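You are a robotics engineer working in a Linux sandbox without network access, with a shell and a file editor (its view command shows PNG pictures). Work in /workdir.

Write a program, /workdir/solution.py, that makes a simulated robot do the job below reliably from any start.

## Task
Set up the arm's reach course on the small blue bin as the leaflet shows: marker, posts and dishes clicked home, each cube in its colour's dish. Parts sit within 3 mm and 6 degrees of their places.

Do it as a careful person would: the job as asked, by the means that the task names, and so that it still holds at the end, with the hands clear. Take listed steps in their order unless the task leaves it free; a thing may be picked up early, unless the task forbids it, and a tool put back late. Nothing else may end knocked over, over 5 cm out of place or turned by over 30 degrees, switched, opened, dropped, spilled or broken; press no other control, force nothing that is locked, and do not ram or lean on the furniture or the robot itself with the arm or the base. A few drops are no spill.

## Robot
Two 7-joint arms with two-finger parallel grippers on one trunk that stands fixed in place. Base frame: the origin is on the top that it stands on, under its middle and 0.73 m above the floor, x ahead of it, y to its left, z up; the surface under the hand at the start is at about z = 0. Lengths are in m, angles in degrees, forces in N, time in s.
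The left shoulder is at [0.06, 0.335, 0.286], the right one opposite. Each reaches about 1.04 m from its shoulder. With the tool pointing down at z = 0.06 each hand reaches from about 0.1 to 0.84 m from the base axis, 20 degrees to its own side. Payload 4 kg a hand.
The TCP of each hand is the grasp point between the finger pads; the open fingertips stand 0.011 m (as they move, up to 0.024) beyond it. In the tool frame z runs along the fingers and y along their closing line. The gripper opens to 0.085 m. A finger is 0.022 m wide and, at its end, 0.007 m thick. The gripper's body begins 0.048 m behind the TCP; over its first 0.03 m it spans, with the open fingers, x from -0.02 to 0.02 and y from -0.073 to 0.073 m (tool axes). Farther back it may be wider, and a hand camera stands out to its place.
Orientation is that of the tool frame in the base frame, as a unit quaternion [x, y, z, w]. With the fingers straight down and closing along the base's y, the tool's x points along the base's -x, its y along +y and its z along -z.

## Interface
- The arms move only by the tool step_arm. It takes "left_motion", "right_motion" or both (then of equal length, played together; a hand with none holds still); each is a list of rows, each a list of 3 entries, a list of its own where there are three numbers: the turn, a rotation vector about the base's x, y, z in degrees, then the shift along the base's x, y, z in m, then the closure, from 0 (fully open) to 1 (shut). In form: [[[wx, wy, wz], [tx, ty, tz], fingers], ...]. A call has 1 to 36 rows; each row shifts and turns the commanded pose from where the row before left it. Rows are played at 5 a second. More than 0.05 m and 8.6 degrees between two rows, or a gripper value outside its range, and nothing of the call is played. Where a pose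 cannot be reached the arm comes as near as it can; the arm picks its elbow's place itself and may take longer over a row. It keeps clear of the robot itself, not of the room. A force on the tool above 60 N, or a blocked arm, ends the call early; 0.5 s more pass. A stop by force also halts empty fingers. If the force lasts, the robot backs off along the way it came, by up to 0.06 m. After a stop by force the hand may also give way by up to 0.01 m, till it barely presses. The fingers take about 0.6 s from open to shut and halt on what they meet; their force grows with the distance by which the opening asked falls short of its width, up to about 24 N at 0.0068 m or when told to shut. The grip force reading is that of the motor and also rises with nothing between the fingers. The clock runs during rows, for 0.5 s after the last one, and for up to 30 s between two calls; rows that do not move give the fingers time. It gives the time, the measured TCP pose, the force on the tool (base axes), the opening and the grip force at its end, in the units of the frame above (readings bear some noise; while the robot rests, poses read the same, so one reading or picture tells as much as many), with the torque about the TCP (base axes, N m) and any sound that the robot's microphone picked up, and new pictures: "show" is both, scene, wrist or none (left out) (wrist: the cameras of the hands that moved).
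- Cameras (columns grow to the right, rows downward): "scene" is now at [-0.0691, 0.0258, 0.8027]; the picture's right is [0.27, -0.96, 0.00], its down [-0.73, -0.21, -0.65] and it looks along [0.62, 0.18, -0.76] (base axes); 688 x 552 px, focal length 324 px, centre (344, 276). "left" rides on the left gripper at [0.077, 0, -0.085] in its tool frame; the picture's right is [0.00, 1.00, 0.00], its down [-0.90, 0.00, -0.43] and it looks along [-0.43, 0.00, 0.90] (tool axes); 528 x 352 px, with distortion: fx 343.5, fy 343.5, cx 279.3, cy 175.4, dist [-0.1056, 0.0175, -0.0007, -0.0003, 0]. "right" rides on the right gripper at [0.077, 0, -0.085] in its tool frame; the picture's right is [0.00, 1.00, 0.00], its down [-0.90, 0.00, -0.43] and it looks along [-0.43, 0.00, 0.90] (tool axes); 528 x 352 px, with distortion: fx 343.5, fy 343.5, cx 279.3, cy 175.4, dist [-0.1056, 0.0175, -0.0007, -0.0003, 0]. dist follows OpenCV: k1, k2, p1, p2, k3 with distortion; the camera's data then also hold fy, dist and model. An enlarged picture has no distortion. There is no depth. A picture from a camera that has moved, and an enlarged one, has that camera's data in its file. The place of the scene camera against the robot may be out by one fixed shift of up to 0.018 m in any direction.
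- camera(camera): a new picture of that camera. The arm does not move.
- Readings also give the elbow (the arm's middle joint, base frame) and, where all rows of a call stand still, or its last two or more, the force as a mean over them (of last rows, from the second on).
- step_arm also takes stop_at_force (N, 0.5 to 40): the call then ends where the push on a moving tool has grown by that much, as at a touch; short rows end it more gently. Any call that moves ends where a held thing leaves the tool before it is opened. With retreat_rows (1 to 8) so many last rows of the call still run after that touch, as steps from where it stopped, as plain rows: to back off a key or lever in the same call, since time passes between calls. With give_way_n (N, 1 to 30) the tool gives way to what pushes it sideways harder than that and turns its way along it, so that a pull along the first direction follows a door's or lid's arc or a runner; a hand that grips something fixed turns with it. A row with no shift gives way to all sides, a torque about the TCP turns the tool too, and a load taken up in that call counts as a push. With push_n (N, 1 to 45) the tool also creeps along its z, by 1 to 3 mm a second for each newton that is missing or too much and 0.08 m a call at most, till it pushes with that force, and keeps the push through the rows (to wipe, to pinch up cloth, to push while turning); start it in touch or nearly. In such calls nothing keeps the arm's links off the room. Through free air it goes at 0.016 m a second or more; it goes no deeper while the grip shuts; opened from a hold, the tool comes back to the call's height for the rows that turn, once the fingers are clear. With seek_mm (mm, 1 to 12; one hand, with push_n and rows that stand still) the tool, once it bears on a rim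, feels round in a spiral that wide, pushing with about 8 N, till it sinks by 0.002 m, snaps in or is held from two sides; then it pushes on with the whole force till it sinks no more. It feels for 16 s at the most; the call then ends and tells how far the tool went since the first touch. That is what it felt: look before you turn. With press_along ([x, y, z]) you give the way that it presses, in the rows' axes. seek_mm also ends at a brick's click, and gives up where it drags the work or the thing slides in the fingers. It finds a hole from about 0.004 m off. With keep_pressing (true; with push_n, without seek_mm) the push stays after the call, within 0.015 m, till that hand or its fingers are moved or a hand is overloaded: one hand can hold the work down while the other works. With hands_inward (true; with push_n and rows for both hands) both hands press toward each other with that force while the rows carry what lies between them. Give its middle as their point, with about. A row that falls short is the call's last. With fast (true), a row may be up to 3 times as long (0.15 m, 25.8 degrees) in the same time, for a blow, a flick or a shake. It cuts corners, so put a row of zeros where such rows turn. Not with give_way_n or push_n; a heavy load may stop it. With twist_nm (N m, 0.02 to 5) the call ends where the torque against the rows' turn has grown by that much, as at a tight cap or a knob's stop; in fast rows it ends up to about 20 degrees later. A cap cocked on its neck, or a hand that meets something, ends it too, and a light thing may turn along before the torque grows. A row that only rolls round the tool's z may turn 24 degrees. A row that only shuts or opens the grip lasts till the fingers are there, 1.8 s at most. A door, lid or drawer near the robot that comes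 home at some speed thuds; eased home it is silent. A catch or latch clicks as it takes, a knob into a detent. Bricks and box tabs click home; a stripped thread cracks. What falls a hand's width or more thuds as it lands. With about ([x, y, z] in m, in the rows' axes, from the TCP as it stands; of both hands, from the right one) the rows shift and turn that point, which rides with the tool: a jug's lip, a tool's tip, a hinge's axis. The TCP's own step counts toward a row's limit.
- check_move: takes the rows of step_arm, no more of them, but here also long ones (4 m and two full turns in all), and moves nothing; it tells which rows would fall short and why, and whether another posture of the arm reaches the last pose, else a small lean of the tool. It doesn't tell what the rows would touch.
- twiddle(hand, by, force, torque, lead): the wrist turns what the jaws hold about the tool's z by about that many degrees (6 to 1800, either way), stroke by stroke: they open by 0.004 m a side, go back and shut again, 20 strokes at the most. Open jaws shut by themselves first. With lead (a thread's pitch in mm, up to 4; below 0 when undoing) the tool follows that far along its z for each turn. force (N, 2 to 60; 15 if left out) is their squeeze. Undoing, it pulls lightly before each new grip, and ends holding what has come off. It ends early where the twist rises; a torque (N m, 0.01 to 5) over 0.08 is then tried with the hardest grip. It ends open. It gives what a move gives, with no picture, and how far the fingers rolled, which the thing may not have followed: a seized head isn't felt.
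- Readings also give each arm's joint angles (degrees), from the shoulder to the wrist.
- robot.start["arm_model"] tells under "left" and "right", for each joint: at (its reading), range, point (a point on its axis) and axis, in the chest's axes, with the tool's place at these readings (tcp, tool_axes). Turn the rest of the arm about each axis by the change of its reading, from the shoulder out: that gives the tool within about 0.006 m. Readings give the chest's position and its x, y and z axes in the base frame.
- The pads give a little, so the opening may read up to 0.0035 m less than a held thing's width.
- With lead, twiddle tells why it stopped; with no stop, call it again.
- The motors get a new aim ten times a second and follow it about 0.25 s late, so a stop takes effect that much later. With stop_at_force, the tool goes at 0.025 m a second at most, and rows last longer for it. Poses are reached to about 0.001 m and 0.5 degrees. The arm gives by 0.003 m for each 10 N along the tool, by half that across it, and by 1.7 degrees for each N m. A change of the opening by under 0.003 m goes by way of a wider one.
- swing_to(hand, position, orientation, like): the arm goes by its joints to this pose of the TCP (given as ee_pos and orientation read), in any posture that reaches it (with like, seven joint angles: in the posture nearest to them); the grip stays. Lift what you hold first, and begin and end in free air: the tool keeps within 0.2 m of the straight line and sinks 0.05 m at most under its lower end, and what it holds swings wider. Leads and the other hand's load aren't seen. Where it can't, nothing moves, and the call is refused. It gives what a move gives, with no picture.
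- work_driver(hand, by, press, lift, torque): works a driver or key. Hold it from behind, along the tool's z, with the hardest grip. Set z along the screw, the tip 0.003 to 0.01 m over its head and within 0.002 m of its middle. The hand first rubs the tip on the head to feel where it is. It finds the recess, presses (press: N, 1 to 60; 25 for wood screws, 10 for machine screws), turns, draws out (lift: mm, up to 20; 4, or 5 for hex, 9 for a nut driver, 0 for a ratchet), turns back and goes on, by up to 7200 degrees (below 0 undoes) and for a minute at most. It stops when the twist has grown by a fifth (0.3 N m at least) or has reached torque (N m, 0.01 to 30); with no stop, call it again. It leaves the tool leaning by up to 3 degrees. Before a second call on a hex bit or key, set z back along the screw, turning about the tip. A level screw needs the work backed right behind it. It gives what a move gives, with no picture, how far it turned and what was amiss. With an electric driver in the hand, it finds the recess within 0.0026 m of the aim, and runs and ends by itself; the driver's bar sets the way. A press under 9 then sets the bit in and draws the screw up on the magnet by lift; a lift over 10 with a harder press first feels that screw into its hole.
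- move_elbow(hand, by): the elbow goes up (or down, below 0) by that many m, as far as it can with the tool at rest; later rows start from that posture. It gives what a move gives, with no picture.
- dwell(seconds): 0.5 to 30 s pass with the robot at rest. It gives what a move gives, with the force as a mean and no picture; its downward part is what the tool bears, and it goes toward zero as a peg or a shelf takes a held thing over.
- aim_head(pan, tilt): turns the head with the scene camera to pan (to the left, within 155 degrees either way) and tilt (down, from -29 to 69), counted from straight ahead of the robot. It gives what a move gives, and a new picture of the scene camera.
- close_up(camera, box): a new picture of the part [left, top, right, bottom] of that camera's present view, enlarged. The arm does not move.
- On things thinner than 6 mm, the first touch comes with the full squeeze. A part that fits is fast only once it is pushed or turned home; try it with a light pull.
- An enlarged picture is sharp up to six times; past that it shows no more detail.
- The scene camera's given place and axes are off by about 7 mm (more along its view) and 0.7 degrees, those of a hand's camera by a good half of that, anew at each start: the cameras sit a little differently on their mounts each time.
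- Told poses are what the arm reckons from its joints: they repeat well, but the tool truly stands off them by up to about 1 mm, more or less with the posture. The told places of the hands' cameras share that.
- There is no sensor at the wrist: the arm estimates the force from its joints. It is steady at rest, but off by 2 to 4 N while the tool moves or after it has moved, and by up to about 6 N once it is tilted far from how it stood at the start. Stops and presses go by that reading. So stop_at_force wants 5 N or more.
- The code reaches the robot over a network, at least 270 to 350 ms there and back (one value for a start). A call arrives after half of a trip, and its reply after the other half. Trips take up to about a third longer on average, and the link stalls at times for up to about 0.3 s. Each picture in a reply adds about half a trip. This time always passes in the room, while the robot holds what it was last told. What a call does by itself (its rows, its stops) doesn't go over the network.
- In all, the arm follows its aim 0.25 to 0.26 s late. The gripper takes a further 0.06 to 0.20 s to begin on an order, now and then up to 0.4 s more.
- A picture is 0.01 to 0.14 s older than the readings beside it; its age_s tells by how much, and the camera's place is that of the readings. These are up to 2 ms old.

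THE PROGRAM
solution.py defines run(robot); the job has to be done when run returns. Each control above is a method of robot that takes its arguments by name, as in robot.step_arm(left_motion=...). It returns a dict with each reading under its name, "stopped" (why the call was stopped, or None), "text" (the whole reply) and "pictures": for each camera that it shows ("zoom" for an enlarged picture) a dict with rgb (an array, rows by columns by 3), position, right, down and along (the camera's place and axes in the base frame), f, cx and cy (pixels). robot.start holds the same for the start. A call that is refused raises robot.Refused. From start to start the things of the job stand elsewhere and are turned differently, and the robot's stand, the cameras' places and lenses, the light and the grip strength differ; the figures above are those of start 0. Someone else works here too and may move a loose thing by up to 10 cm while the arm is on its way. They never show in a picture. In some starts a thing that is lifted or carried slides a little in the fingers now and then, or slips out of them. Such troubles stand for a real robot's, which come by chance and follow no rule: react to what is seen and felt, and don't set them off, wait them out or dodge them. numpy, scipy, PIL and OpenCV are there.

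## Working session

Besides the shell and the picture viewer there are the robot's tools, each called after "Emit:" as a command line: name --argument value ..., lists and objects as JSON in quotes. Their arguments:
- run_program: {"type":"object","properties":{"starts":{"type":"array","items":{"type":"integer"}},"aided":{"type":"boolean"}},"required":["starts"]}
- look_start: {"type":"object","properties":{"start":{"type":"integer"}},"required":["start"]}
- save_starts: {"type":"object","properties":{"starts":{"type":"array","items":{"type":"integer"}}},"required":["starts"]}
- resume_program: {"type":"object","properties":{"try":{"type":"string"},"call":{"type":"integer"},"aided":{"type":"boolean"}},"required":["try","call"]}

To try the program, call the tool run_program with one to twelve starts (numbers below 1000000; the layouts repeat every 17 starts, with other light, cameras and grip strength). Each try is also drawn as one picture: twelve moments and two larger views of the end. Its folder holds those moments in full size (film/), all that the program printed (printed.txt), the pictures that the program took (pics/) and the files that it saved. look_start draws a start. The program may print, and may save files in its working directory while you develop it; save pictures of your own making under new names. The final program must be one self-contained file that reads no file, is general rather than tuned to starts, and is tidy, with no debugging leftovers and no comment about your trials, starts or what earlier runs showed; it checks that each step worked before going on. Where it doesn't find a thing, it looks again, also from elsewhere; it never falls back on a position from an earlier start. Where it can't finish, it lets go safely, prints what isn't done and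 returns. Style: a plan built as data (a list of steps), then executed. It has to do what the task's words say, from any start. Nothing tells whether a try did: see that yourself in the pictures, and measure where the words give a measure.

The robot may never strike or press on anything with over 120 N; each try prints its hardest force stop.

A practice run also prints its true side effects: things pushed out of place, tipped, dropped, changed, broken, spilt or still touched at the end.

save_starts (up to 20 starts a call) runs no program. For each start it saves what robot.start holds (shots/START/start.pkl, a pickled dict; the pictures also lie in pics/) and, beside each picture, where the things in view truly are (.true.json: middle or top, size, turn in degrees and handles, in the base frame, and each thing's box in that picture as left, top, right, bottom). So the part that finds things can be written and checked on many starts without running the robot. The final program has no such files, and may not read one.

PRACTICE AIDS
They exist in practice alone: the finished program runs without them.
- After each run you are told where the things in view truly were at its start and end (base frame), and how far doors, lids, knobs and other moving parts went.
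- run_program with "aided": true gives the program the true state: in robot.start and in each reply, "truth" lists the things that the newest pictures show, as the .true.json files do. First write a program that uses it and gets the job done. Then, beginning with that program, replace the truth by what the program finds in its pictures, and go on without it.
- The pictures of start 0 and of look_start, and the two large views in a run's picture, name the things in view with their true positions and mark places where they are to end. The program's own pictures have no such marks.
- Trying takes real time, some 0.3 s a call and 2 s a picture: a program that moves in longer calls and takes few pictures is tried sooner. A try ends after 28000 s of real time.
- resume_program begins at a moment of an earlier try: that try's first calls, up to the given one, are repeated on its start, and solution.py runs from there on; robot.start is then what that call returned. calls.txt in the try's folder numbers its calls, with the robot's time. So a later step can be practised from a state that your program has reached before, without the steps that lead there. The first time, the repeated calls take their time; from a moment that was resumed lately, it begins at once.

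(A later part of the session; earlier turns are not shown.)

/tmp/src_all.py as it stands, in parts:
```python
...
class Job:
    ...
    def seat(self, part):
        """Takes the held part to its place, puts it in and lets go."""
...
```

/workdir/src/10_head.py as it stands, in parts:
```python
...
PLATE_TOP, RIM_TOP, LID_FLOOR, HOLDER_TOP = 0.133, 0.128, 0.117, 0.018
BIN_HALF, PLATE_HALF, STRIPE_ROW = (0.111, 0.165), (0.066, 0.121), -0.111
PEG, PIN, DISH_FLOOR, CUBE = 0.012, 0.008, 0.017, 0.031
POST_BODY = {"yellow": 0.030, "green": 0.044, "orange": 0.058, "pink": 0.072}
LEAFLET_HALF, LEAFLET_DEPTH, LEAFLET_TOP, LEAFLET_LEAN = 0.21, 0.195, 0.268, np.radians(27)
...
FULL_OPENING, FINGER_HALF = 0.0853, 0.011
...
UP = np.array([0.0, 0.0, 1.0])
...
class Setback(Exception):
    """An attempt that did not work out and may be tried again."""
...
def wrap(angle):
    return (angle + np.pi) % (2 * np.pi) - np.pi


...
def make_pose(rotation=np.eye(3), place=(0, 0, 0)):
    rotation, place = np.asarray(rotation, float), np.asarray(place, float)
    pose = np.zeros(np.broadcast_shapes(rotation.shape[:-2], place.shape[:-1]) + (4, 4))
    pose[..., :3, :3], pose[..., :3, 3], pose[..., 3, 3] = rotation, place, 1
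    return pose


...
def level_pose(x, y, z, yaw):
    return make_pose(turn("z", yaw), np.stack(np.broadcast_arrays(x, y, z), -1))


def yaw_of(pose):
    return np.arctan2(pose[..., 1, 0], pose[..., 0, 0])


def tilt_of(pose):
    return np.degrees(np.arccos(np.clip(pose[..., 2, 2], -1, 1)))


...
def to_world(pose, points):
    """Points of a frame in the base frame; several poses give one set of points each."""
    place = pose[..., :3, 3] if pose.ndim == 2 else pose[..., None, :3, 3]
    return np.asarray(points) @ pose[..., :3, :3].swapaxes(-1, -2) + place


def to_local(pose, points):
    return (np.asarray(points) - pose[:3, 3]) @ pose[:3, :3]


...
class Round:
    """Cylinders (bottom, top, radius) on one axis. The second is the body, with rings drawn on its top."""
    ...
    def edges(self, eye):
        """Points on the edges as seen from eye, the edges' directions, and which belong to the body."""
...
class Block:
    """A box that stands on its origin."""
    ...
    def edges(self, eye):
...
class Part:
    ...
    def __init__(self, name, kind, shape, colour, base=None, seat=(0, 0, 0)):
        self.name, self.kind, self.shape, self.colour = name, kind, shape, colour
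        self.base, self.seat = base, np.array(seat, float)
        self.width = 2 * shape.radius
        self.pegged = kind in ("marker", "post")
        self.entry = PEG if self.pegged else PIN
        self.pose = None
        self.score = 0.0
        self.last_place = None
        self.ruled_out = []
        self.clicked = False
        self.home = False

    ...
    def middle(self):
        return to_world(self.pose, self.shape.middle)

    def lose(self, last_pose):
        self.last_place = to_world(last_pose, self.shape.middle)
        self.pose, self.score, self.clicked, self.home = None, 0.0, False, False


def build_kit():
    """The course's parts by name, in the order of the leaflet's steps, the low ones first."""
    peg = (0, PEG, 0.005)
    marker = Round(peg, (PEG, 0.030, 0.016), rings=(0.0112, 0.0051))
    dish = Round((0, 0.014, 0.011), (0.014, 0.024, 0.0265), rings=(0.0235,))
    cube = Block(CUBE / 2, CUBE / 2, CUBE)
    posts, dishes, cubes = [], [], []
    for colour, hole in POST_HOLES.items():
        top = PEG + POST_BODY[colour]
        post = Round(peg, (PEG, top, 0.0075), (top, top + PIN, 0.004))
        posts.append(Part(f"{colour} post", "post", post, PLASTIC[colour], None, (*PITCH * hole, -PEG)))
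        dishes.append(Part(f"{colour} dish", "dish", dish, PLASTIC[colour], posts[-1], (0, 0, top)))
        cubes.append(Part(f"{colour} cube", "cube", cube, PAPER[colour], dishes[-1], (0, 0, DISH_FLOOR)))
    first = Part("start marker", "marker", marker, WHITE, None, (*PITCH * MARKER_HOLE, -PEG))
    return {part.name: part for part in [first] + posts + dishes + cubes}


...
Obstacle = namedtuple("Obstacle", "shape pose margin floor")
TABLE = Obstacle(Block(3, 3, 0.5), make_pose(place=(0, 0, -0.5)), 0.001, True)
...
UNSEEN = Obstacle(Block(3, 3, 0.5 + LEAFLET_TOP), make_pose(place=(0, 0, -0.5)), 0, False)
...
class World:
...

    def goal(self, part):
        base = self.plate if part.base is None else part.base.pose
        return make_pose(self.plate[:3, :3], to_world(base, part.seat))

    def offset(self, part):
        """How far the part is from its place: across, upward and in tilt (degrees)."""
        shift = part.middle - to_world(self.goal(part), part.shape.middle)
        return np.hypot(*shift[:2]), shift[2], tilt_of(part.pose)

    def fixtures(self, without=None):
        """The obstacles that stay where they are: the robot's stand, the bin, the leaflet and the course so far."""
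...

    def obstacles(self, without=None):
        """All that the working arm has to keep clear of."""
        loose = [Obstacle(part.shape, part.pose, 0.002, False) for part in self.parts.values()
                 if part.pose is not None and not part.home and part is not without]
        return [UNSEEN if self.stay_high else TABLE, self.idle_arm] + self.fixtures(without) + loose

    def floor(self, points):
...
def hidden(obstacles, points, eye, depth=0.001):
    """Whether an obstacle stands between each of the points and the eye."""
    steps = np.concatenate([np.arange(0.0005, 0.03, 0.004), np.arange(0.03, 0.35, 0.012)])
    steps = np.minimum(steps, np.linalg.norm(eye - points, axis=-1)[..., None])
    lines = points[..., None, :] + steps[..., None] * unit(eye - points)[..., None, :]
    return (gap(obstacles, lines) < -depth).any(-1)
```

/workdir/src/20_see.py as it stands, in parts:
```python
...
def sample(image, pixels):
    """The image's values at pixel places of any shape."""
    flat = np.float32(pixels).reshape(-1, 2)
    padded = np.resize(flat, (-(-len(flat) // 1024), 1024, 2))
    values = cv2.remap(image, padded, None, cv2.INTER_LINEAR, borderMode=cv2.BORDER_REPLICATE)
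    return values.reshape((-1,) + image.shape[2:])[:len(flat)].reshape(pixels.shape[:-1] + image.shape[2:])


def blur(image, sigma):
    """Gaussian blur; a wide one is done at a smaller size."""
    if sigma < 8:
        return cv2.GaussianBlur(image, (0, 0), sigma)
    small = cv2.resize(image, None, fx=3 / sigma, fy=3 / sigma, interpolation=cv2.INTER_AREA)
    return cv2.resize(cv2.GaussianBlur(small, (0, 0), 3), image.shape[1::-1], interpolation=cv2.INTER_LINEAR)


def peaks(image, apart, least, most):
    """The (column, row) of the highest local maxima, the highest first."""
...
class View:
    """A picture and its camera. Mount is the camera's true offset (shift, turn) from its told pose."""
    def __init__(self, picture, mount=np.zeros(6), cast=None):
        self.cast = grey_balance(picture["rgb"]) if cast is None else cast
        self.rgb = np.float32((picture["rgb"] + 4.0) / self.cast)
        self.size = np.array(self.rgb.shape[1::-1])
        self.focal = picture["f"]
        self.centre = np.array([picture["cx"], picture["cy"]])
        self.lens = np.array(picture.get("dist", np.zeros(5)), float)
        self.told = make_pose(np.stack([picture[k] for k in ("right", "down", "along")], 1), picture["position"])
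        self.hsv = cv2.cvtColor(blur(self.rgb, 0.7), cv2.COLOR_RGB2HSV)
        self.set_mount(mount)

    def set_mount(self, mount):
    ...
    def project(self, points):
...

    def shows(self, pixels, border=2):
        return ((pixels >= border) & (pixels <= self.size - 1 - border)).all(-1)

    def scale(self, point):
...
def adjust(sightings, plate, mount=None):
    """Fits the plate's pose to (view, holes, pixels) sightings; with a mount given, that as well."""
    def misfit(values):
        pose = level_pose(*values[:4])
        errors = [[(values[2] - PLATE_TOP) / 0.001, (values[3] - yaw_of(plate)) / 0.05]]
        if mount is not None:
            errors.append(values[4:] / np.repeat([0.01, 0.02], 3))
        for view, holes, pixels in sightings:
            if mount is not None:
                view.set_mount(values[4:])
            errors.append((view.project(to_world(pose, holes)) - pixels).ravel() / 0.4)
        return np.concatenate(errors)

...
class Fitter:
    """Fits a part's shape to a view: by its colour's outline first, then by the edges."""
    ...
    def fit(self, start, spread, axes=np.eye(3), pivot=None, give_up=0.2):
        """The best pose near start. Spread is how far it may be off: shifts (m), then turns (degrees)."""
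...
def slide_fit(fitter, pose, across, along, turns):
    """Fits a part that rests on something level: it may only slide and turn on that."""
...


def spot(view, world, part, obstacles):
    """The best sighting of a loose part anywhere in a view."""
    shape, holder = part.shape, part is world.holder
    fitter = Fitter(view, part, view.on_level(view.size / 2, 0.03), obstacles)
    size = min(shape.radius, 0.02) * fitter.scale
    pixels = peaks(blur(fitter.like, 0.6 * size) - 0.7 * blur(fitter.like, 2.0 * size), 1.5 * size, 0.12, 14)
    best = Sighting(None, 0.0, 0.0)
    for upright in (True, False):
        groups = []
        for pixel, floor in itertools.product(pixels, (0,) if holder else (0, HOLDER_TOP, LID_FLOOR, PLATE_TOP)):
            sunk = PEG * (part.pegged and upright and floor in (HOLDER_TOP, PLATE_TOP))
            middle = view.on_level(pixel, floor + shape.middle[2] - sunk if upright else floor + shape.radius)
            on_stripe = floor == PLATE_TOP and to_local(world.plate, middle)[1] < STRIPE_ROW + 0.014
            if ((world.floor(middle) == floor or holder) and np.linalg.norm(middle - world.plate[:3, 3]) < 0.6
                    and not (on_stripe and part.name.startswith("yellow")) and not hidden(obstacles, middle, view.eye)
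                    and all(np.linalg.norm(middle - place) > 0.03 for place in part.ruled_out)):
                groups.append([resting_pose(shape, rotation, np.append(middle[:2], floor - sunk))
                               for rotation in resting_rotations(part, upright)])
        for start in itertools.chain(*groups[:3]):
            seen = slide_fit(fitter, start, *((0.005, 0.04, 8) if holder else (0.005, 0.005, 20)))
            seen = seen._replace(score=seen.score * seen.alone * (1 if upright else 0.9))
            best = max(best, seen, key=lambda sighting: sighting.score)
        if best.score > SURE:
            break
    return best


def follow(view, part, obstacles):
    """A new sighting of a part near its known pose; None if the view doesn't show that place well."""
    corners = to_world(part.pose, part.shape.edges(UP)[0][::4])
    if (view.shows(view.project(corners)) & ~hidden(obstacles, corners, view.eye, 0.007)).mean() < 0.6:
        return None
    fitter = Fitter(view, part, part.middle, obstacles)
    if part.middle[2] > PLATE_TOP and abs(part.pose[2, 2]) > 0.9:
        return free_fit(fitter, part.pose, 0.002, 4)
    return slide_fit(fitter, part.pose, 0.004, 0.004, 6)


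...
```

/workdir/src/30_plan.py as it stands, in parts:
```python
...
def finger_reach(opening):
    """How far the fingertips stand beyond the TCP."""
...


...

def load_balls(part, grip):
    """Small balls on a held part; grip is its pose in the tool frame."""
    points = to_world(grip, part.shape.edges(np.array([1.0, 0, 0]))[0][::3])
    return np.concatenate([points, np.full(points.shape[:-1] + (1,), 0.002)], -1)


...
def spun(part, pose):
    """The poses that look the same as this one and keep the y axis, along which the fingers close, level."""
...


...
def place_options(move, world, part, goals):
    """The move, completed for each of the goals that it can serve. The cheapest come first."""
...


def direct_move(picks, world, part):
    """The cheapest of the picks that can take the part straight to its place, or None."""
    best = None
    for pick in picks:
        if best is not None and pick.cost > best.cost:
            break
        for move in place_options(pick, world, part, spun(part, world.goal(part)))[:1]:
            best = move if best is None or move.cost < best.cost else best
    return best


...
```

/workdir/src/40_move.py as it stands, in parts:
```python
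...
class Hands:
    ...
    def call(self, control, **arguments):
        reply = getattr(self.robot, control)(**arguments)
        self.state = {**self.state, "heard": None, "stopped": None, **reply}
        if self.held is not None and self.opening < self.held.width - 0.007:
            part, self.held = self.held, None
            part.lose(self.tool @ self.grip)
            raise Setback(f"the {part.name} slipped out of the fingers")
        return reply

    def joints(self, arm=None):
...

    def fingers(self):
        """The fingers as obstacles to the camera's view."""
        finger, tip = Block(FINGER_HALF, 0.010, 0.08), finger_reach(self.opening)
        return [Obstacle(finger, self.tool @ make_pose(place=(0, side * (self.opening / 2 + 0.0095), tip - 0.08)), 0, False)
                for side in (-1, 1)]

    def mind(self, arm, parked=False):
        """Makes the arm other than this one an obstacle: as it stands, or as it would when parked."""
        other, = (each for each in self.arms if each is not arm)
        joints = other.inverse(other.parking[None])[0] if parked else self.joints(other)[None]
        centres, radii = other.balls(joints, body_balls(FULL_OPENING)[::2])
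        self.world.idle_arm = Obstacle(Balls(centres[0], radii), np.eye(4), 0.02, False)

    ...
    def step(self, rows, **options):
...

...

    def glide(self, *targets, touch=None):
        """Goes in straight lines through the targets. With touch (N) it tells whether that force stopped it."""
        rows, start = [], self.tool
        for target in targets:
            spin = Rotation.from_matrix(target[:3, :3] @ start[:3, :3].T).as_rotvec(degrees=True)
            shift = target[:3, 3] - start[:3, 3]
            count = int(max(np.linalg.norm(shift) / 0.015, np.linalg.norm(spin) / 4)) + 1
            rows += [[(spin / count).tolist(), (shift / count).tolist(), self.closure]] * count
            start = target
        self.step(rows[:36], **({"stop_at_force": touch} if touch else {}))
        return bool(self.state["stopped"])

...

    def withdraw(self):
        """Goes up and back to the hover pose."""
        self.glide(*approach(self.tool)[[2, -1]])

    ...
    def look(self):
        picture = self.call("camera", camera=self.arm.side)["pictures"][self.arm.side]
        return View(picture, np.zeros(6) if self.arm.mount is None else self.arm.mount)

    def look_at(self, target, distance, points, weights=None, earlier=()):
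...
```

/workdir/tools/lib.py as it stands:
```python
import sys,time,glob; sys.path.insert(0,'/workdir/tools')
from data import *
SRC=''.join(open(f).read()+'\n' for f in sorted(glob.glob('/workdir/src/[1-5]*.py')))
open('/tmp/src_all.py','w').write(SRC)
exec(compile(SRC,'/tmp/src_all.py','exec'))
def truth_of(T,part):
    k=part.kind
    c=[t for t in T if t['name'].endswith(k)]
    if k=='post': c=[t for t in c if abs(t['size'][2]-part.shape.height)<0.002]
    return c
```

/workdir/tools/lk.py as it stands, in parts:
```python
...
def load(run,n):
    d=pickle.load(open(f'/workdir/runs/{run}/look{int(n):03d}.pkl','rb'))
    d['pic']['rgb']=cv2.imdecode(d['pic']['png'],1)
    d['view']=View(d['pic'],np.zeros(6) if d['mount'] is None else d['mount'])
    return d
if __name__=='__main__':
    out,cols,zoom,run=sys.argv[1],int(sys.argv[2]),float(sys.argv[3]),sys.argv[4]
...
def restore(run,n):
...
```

View /workdir/view/a.png

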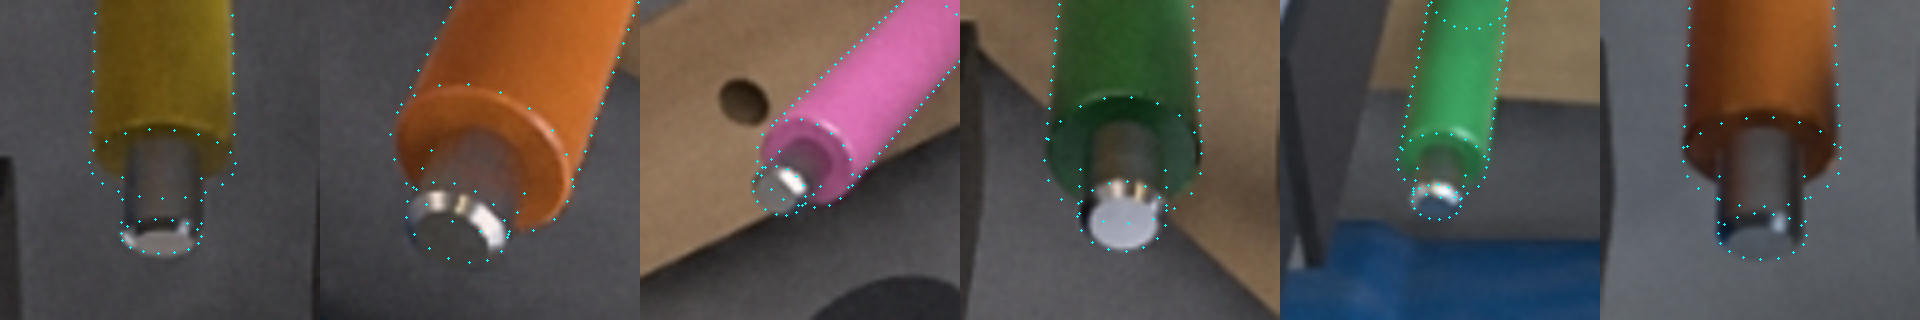

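```bash
cd /workdir && cp -r src src_v1 && python3 - <<'EOF'
import re
def sub(path, old, new, count=1):
    s=open(path).read()
    assert old in s, (path, old[:60])
    open(path,'w').write(s.replace(old,new,count))
H='src/10_head.py'; S='src/20_see.py'; P='src/30_plan.py'; M='src/40_move.py'
sub(H,'''PEG, PIN, DISH_FLOOR, CUBE = 0.012, 0.008, 0.017, 0.031
POST_BODY = {"yellow": 0.030, "green": 0.044, "orange": 0.058, "pink": 0.072}''',
'''PEG, PIN, DISH_FLOOR, DISH_TOP, CUBE = 0.012, 0.010, 0.0175, 0.024, 0.031
POST_BODY = {"yellow": 0.028, "green": 0.042, "orange": 0.056, "pink": 0.070}''')
sub(H,'''        self.width = 2 * shape.radius
        self.pegged = kind in ("marker", "post")
        self.entry = PEG if self.pegged else PIN
''','''        self.width = CUBE if kind == "cube" else 2 * shape.radius
        self.pegged = kind in ("marker", "post")
        self.entry = {"dish": PIN, "cube": DISH_TOP - DISH_FLOOR}.get(kind, PEG)
''')
sub(H,'''    dish = Round((0, 0.014, 0.011), (0.014, 0.024, 0.0265), rings=(0.0235,))
    cube = Block(CUBE / 2, CUBE / 2, CUBE)
''','''    dish = Round((0, 0.014, 0.011), (0.014, DISH_TOP, 0.0265), rings=(0.0235,))
    cube = Block(0.015, 0.015, CUBE)
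''')
sub(H,'''    def goal(self, part):
        base = self.plate if part.base is None else part.base.pose
        return make_pose(self.plate[:3, :3], to_world(base, part.seat))
''','''    def goal(self, part):
        """The part's place as the leaflet has it."""
        return (self.plate if part.base is None else self.goal(part.base)) @ make_pose(place=part.seat)

    def landing(self, part):
        """The part's place on what carries it, as that stands now."""
        base = self.plate if part.base is None else part.base.pose
        return make_pose(self.plate[:3, :3], to_world(base, part.seat))
''')
sub(H,'''        """How far the part is from its place: across, upward and in tilt (degrees)."""
        shift = part.middle - to_world(self.goal(part), part.shape.middle)
        return np.hypot(*shift[:2]), shift[2], tilt_of(part.pose)
''','''        """How far the part is from its place: the shift of its middle, and its turn in degrees."""
        error = np.linalg.inv(self.goal(part)) @ part.pose
        twist = abs(np.degrees(wrap(4 * yaw_of(error))) / 4) * (part.kind == "cube")
        return np.linalg.norm(to_world(error, part.shape.middle) - part.shape.middle), np.hypot(tilt_of(error), twist)
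''')
sub(H,'''    def obstacles(self, without=None):
        """All that the working arm has to keep clear of."""
        loose = [Obstacle(part.shape, part.pose, 0.002, False) for part in self.parts.values()
                 if part.pose is not None and not part.home and part is not without]
        return [UNSEEN if self.stay_high else TABLE, self.idle_arm] + self.fixtures(without) + loose
''','''    def things(self, without=None):
        """The fixtures and the loose parts."""
        return self.fixtures(without) + [Obstacle(part.shape, part.pose, 0.002, False) for part in self.parts.values()
                                         if part.pose is not None and not part.home and part is not without]

    def obstacles(self, without=None):
        """All that the working arm has to keep clear of."""
        return [UNSEEN if self.stay_high else TABLE, self.idle_arm] + self.things(without)
''')
sub(H,"steps = np.concatenate([np.arange(0.0005, 0.03, 0.004), np.arange(0.03, 0.35, 0.012)])","steps = np.concatenate([np.arange(0.0005, 0.03, 0.004), np.arange(0.03, 0.35, 0.009)])")

sub(S,'''        self.hsv = cv2.cvtColor(blur(self.rgb, 0.7), cv2.COLOR_RGB2HSV)
''','''        self.hsv = cv2.cvtColor(blur(self.rgb, 0.7), cv2.COLOR_RGB2HSV)
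        self.free = np.ones(self.rgb.shape[:2], np.float32)
''')
sub(S,'''    def shows(self, pixels, border=2):
        return ((pixels >= border) & (pixels <= self.size - 1 - border)).all(-1)
''','''    def cover(self, points):
        """Marks the pixels as blocked that lie within the hull of the points."""
        cv2.fillConvexPoly(self.free, cv2.convexHull(np.int32(self.project(points).round())), 0)

    def shows(self, pixels, border=2):
        return ((pixels >= border) & (pixels <= self.size - 1 - border)).all(-1) & (sample(self.free, pixels) > 0.5)
''')
sub(S,'''    pixels = peaks(blur(fitter.like, 0.6 * size) - 0.7 * blur(fitter.like, 2.0 * size), 1.5 * size, 0.12, 14)
''','''    like = fitter.like * view.free
    pixels = peaks(blur(like, 0.6 * size) - 0.7 * blur(like, 2.0 * size), 1.5 * size, 0.12, 14)
    twins = [other for other in world.parts.values() if other.name.split()[0] == part.name.split()[0]
             and other is not part and (other.home or other.score > 0.8)]
    for twin in twins:
        outline = cv2.convexHull(np.float32(view.project(to_world(twin.pose, twin.shape.edges(UP)[0]))))
        pixels = [pixel for pixel in pixels if cv2.pointPolygonTest(outline, np.float32(pixel), True) < -2]
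''')
s=open(S).read()
s=s[:s.index('def follow(view')]+'''def visible_share(view, part, pose, obstacles):
    corners = to_world(pose, part.shape.edges(UP)[0][::3])
    return (view.shows(view.project(corners)) & ~hidden(obstacles, corners, view.eye, 0.002)).mean()


def follow(view, part, obstacles):
    """A new sighting of a loose part near its known pose."""
    fitter = Fitter(view, part, part.middle, obstacles)
    if part.middle[2] > PLATE_TOP and abs(part.pose[2, 2]) > 0.9:
        return fitter.fit(part.pose, (0.002, 0.002, 0.001, 2, 2, 6 * (part.kind == "cube")))
    return slide_fit(fitter, part.pose, 0.004, 0.004, 6)


def seated_fit(view, world, part, obstacles):
    """A sighting of a part at its place, where it can only be off by the play that its seat leaves."""
    landing = world.landing(part)
    fitter = Fitter(view, part, landing[:3, 3], obstacles)
    play = {"cube": (0.002, 0.002, 0, 0, 0, 4), "dish": (0.0015, 0.0015, 0, 1, 1, 0)}
    return fitter.fit(landing, play.get(part.kind, (0.0003, 0.0003, 0, 2.5, 2.5, 0)), pivot=part.entry * UP)
'''
open(S,'w').write(s)

sub(P,'''def load_balls(''','''def hand_hulls(opening):
    """Sets of corners (tool frame) around the pads, knuckles and links, which the hand's camera can't see past."""
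    half, tip = opening / 2, finger_reach(opening)
    pad = [(half + out, tip - back) for out in (0, 0.008) for back in (0.0005, 0.038)]
    knuckle = [(half + out, tip - back) for out, back in ((0.007, 0.012), (0.016, 0.019), (0.021, 0.04), (0.002, 0.038),
                                                          (0.001, 0.06), (0.02, 0.06))]
    link = [(half + 0.010, tip - 0.042), (half + 0.028, tip - 0.042), (0.075, -0.075), (half + 0.005, tip - 0.07)]
    return [np.array([(x, side * y, z) for x in (-FINGER_HALF, FINGER_HALF) for y, z in corners])
            for corners in (pad, knuckle, link) for side in (-1, 1)]


def load_balls(''')
sub(P,"for move in place_options(pick, world, part, spun(part, world.goal(part)))[:1]:","for move in place_options(pick, world, part, spun(part, world.landing(part)))[:1]:")

sub(M,'''        if self.held is not None and self.opening < self.held.width - 0.007:
            part, self.held = self.held, None
            part.lose(self.tool @ self.grip)
            raise Setback(f"the {part.name} slipped out of the fingers")
        return reply
''','''        part, heard = self.held, str(self.state["heard"])
        if part is not None and ("snap" in heard or "pop" in heard):
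            part.clicked = heard.rfind("snap") > heard.rfind("pop")
        if part is not None and self.opening < part.width - 0.0085:
            self.held = None
            part.lose(self.tool @ self.grip)
            raise Setback(f"the {part.name} slipped out of the fingers")
        return reply
''')
s=open(M).read()
a=s.index('    def fingers(self):'); b=s.index('    def mind(')
s=s[:a]+s[b:]
open(M,'w').write(s)
sub(M,'''    def glide(self, *targets, touch=None):''','''    def glide(self, *targets, touch=None, pace=0.015):''')
sub(M,"np.linalg.norm(shift) / 0.015,","np.linalg.norm(shift) / pace,")
sub(M,'''    def withdraw(self):''','''    def push(self, target, force):
        """Goes slowly for a target beyond a touch till the force is reached, and leaves no load behind."""
        if not self.glide(target, touch=force, pace=0.002):
            self.step([[[0, 0, 0], (self.tool - target)[:3, 3].tolist(), self.closure]])

    def withdraw(self):''')
sub(M,'''        return View(picture, np.zeros(6) if self.arm.mount is None else self.arm.mount)
''','''        view = View(picture, np.zeros(6) if self.arm.mount is None else self.arm.mount)
        for corners in hand_hulls(self.opening):
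            view.cover(to_world(self.tool, corners))
        return view
''')
sub(S,'''        errors = [[(values[2] - PLATE_TOP) / 0.001, (values[3] - yaw_of(plate)) / 0.05]]
''','''        errors = [np.array([values[2] - PLATE_TOP, values[3] - yaw_of(plate)]) / leeway]
''')
sub(S,'''    def misfit(values):
        pose = level_pose(*values[:4])''','''    leeway = (0.0001, 0.01) if mount is None else (0.001, 0.05)

    def misfit(values):
        pose = level_pose(*values[:4])''')
sub('tools/lk.py',"    return d\n","    for c in hand_hulls(d['opening']): d['view'].cover(to_world(d['tool'],c))\n    return d\n")
EOF
cat > tools/t_hand2.py <<'EOF'
"""1-D slide fit and seated fits against truth"""
import sys; sys.path.insert(0,'/workdir/tools')
from lk import *
for run in sys.argv[1:]:
    print(run); last=None; seat={}
    for f in sorted(glob.glob(f'/workdir/runs/{run}/look*.pkl'))[:100]:
        n=int(f[-7:-4]); J,d=restore(run,n); W=J.world; v=d['view']
        if d['mount'] is None: continue
        for q in W.parts.values():
            if q.home:
                if q.base is not None: q.base.pose=W.goal(q.base)
                q.pose=W.goal(q)
        for q in W.parts.values():
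            if q.home and np.linalg.norm(q.middle-v.eye)<0.3:
                ob=W.things(without=q)+([Obstacle(J.hands.held.shape,d['tool']@d['grip'],0,False)] if d['held'] else [])
                if visible_share(v,q,q.pose,ob)<0.6: continue
                s=seated_fit(v,W,q,ob); m=to_world(s.pose,[0,0,q.shape.height/2]); c=truth_of(d['truth'],q)
                if not c: continue
                t=min(c,key=lambda t:np.linalg.norm(m-t['centre']))
                seat.setdefault(q.name,[]).append([*((m-t['centre'])*1000),tilt_of(s.pose),t['tilt'],s.score])
        if not d['held']: last=None; continue
        p=W.parts[d['held']]
        if last is None: g=d['grip']
        last=1
        if run=='009_start0' and n>38: continue
        pose=d['tool']@g; m=to_world(pose,[0,0,p.shape.height/2]); c=truth_of(d['truth'],p)
        if not c or tilt_of(pose)>6: continue
        t=min(c,key=lambda t:np.linalg.norm(m-t['centre']))
        F=Fitter(v,p,m); out=[]
        for z in (0.001,0.004,0.010):
            s=F.fit(pose,(0,0.0005,z,0,0,0),axes=pose[:3,:3],give_up=-1); out.append((round(to_local(pose,s.pose[:3,3])[2]*1000,1),round(float(s.score),2)))
        print(n,p.name.ljust(12),'true',((t['centre']-m)@pose[:3,:3]*1000).round(1),' '.join('%5.1f/%.2f'%o for o in out))
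    for k,a in seat.items():
        a=np.array(a); print('  ',k.ljust(12),len(a),'mean',a.mean(0).round(1),'std',a[:,:2].std(0).round(1),'max',np.abs(a[:,:2]).max().round(1),'min score',a[:,5].min().round(2))
EOF
OMP_NUM_THREADS=1 python3 tools/t_hand2.py 009_start2 009_start12 2>&1 | cut -c1-150
```

```text
009_start2
11 start marker true [ 0.7 -0.1  0.8]   1.9/0.64   2.3/0.65   2.4/0.62
12 start marker true [ 0.6 -0.2  0.9]   2.4/0.67   2.6/0.65   3.2/0.66
16 yellow post  true [-1.   0.3  0.3]   1.2/0.79   1.7/0.77   1.7/0.78
17 yellow post  true [-0.3  0.1  0.8]  -0.1/0.85  -0.1/0.85  -0.1/0.85
21 green post   true [ 0.2 -0.1  1.2]   1.5/0.85   2.8/0.75   2.7/0.75
22 green post   true [ 0. -0.  1.]   1.4/0.77   1.6/0.75   1.7/0.76
26 orange post  true [-0.8 -0.2 -0.1]   0.2/0.88   0.2/0.87   0.4/0.81
27 orange post  true [-0.9 -0.5  0.7]   0.4/0.84   0.4/0.84   0.4/0.82
31 pink post    true [0.3 0.  0.3]   0.1/0.85   0.1/0.85   0.1/0.85
32 pink post    true [-0.3 -0.   0.1]   0.5/0.89   0.5/0.89   0.5/0.90
36 yellow dish  true [-1.  -0.  -0.2]  -0.1/0.73  -0.1/0.73  -0.1/0.73
37 yellow dish  true [-0.8  0.1  0.2]   0.4/0.80   0.4/0.79   0.4/0.79
41 green dish   true [-0.9 -0.3  0.2]   0.1/0.78   0.1/0.78   0.1/0.78
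42 green dish   true [-0.7 -0.3 -0.4]  -0.3/0.66  -0.3/0.67  -0.3/0.66
46 orange dish  true [-0.9 -0.2  0.1]   0.9/0.93   0.9/0.93   0.9/0.95
47 orange dish  true [-0.  -0.1  0.2]   1.0/0.95   1.0/0.95   1.0/0.95
51 pink dish    true [-0.5 -0.  -0.5]   0.4/0.78   0.4/0.77   0.4/0.79
52 pink dish    true [-0.6 -0.1 -0.1]   0.7/0.81   0.8/0.81   0.8/0.81
60 yellow cube  true [-1.4 -0.4 -0.2]  -0.4/0.91  -0.7/0.91  -0.8/0.87
61 yellow cube  true [-0.8  0.4  0.3]   0.4/1.00   0.7/1.00   0.8/1.00
65 green cube   true [-1.3  0.  -0. ]  -0.7/0.82  -0.8/0.84  -0.8/0.84
66 green cube   true [-1.5 -0.3  0.2]  -0.5/0.90  -0.7/0.86   6.0/0.55
70 orange cube  true [-1.4 -0.2  0.1]  -1.9/0.97  -2.6/0.97  -2.6/0.97
71 orange cube  true [-1.5 -0.3 -0.5]  -1.4/0.93  -1.9/0.93  -1.9/0.93
75 pink cube    true [-1.9  0.1 -0.6]  -2.1/0.97  -2.5/0.97  -2.5/0.97
76 pink cube    true [-2.2 -0.2  0.7]  -0.7/1.00  -0.8/1.00  -0.9/1.00
   start marker 9 mean [-0.5  0.1  0.9  1.6  0.   0.8] std [0.3 0.3] max 0.9 min score 0.71
   yellow post  4 mean [-0.8  0.   0.7  1.8  0.   0.9] std [0.2 0.7] max 1.0 min score 0.92
   green post   6 mean [-0.8  0.1  0.6  1.5  1.7  0.9] std [0.2 0.6] max 1.2 min score 0.88
   orange post  8 mean [-0.6  0.3  0.5  3.6  3.   0.9] std [0.8 0.5] max 1.5 min score 0.87
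   green dish   18 mean [-0.2  0.4  0.7  0.7  1.1  0.8] std [0.3 0.3] max 0.8 min score 0.49
   pink post    2 mean [0.1 0.3 0.4 3.  3.  0.9] std [0.1 0.2] max 0.5 min score 0.83
   orange dish  18 mean [-0.6  0.4  0.8  1.1  2.   0.8] std [0.4 0.3] max 1.2 min score 0.42
   yellow dish  8 mean [-0.5  0.1  0.8  0.9  0.9  0.8] std [0.3 0.4] max 0.9 min score 0.75
   pink dish    5 mean [0.1 0.9 0.7 1.6 2.  0.9] std [0.2 0.1] max 1.1 min score 0.83
009_start12
20 start marker true [-0.7  0.6  1.1]   0.8/0.66   0.8/0.67   0.8/0.67
21 start marker true [-0.2  0.5  0.2]   0.2/0.67   0.1/0.68   0.1/0.68
25 yellow post  true [-0.1 -0.2 -0.9]   0.3/0.79   0.4/0.76   0.4/0.77
26 yellow post  true [-0.7  0.1  0.4]   0.6/0.76   1.5/0.81   1.5/0.82
35 green post   true [-0.1 -0.5  0.7]  -1.1/0.81  -1.4/0.89 -10.4/0.63
36 green post   true [-0.9 -0.4  0.1]  -2.4/0.70  -4.0/0.76 -13.2/0.70
40 orange post  true [ 0.9  1.5 -0. ]   0.5/0.86   0.5/0.87  -2.9/0.61
41 orange post  true [0.4 0.5 0.4]   0.2/0.89  -6.6/0.75  -8.5/0.78
45 pink post    true [ 0.8 -0.2  0. ]  -0.1/0.84  -0.1/0.86  -0.2/0.83
46 pink post    true [ 1.  -0.   0.6]   0.2/0.86   0.2/0.87   0.3/0.86
51 yellow dish  true [0.1 1.  0.8]   1.2/0.84   1.2/0.84   1.2/0.84
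52 yellow dish  true [ 1.1 -0.1  1.3]   1.5/0.85   1.6/0.85   1.6/0.85
56 green dish   true [-0.2 -0.   0. ]  -0.1/0.81  -0.1/0.81  -0.1/0.81
57 green dish   true [-0.1 -0.1 -0.2]   0.6/0.85   0.7/0.88   0.7/0.85
61 orange dish  true [ 0.6 -0.5 -0.3]   0.1/0.92   0.1/0.92   0.2/0.92
62 orange dish  true [ 0.8  0.4 -0.2]   1.5/0.98   1.5/0.98   1.5/0.96
66 pink dish    true [-0.3 -0.2  0.2]  -0.2/0.75  -0.2/0.74  -0.2/0.74
67 pink dish    true [ 0.2  0.1 -0.1]   0.3/0.88   0.3/0.87   0.3/0.89
71 yellow cube  true [-0.4 -0.4 -3.6]  -1.1/0.76  -3.8/0.85  -3.9/0.85
72 yellow cube  true [-1.9  0.2 -2.2]  -1.4/0.72  -5.2/0.92  -5.2/0.92
76 green cube   true [-1.5  0.3  0.7]  -1.5/0.49  -1.6/0.47  -1.6/0.49
77 green cube   true [-1.6  0.3  0.2]  -0.6/0.55 -11.3/0.30  -0.7/0.57
82 orange cube  true [0.3 0.4 0.1]  -0.6/0.98  -0.8/0.98  11.0/0.59
84 orange cube  true [-0.1  0.5  0.5]   0.3/0.85   0.5/0.88   0.5/0.88
85 orange cube  true [0.1 0.4 0.5]  -0.4/0.87  -0.5/0.87  -0.5/0.87
89 pink cube    true [-0.4 -0.3 -0.5]   0.4/0.60   0.5/0.66   0.4/0.66
90 pink cube    true [-0.1  0.3  0.7]   0.8/0.66 -10.9/0.28   8.6/0.29
92 pink cube    true [-0.5 -0.4 -0.1]   0.5/0.78   0.5/0.75   0.5/0.75
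94 pink cube    true [ 0.2 -0.1 -0.4]   0.2/0.66   0.2/0.66   0.2/0.66
98 pink cube    true [-2.4 -0.  -2.8]  -4.3/0.82  -4.6/0.82  -4.6/0.82
99 pink cube    true [-1.6  0.3 -2.2]  -4.0/0.78  -4.2/0.78  26.4/0.71
   start marker 17 mean [0.2 1.3 0.6 1.4 0.  0.8] std [0.7 2.7] max 12.1 min score 0.33
   yellow post  6 mean [-0.5  0.5 -0.4  4.1  3.2  0.9] std [0.1 0.4] max 1.1 min score 0.89
   green post   7 mean [-1.1  0.6  0.7  1.9  0.   0.9] std [0.9 0.6] max 3.3 min score 0.82
   orange post  7 mean [0.1 0.5 0.6 2.1 1.  0.9] std [0.8 0.3] max 2.0 min score 0.74
   pink post    6 mean [0.4 0.9 0.6 2.3 1.  0.9] std [1.2 0.2] max 2.7 min score 0.8
   yellow dish  12 mean [0.2 0.6 0.5 0.8 0.7 0.8] std [0.2 0.2] max 0.9 min score 0.55
   green dish   9 mean [0.2 0.4 0.5 0.5 1.3 0.8] std [0.2 0.3] max 0.9 min score 0.56
   orange dish  18 mean [-0.1  0.8  0.4  1.4  1.2  0.8] std [0.5 0.3] max 1.4 min score 0.28
   pink dish    10 mean [0.1 1.1 0.4 1.4 0.  0.9] std [0.2 0.2] max 1.4 min score 0.92
```

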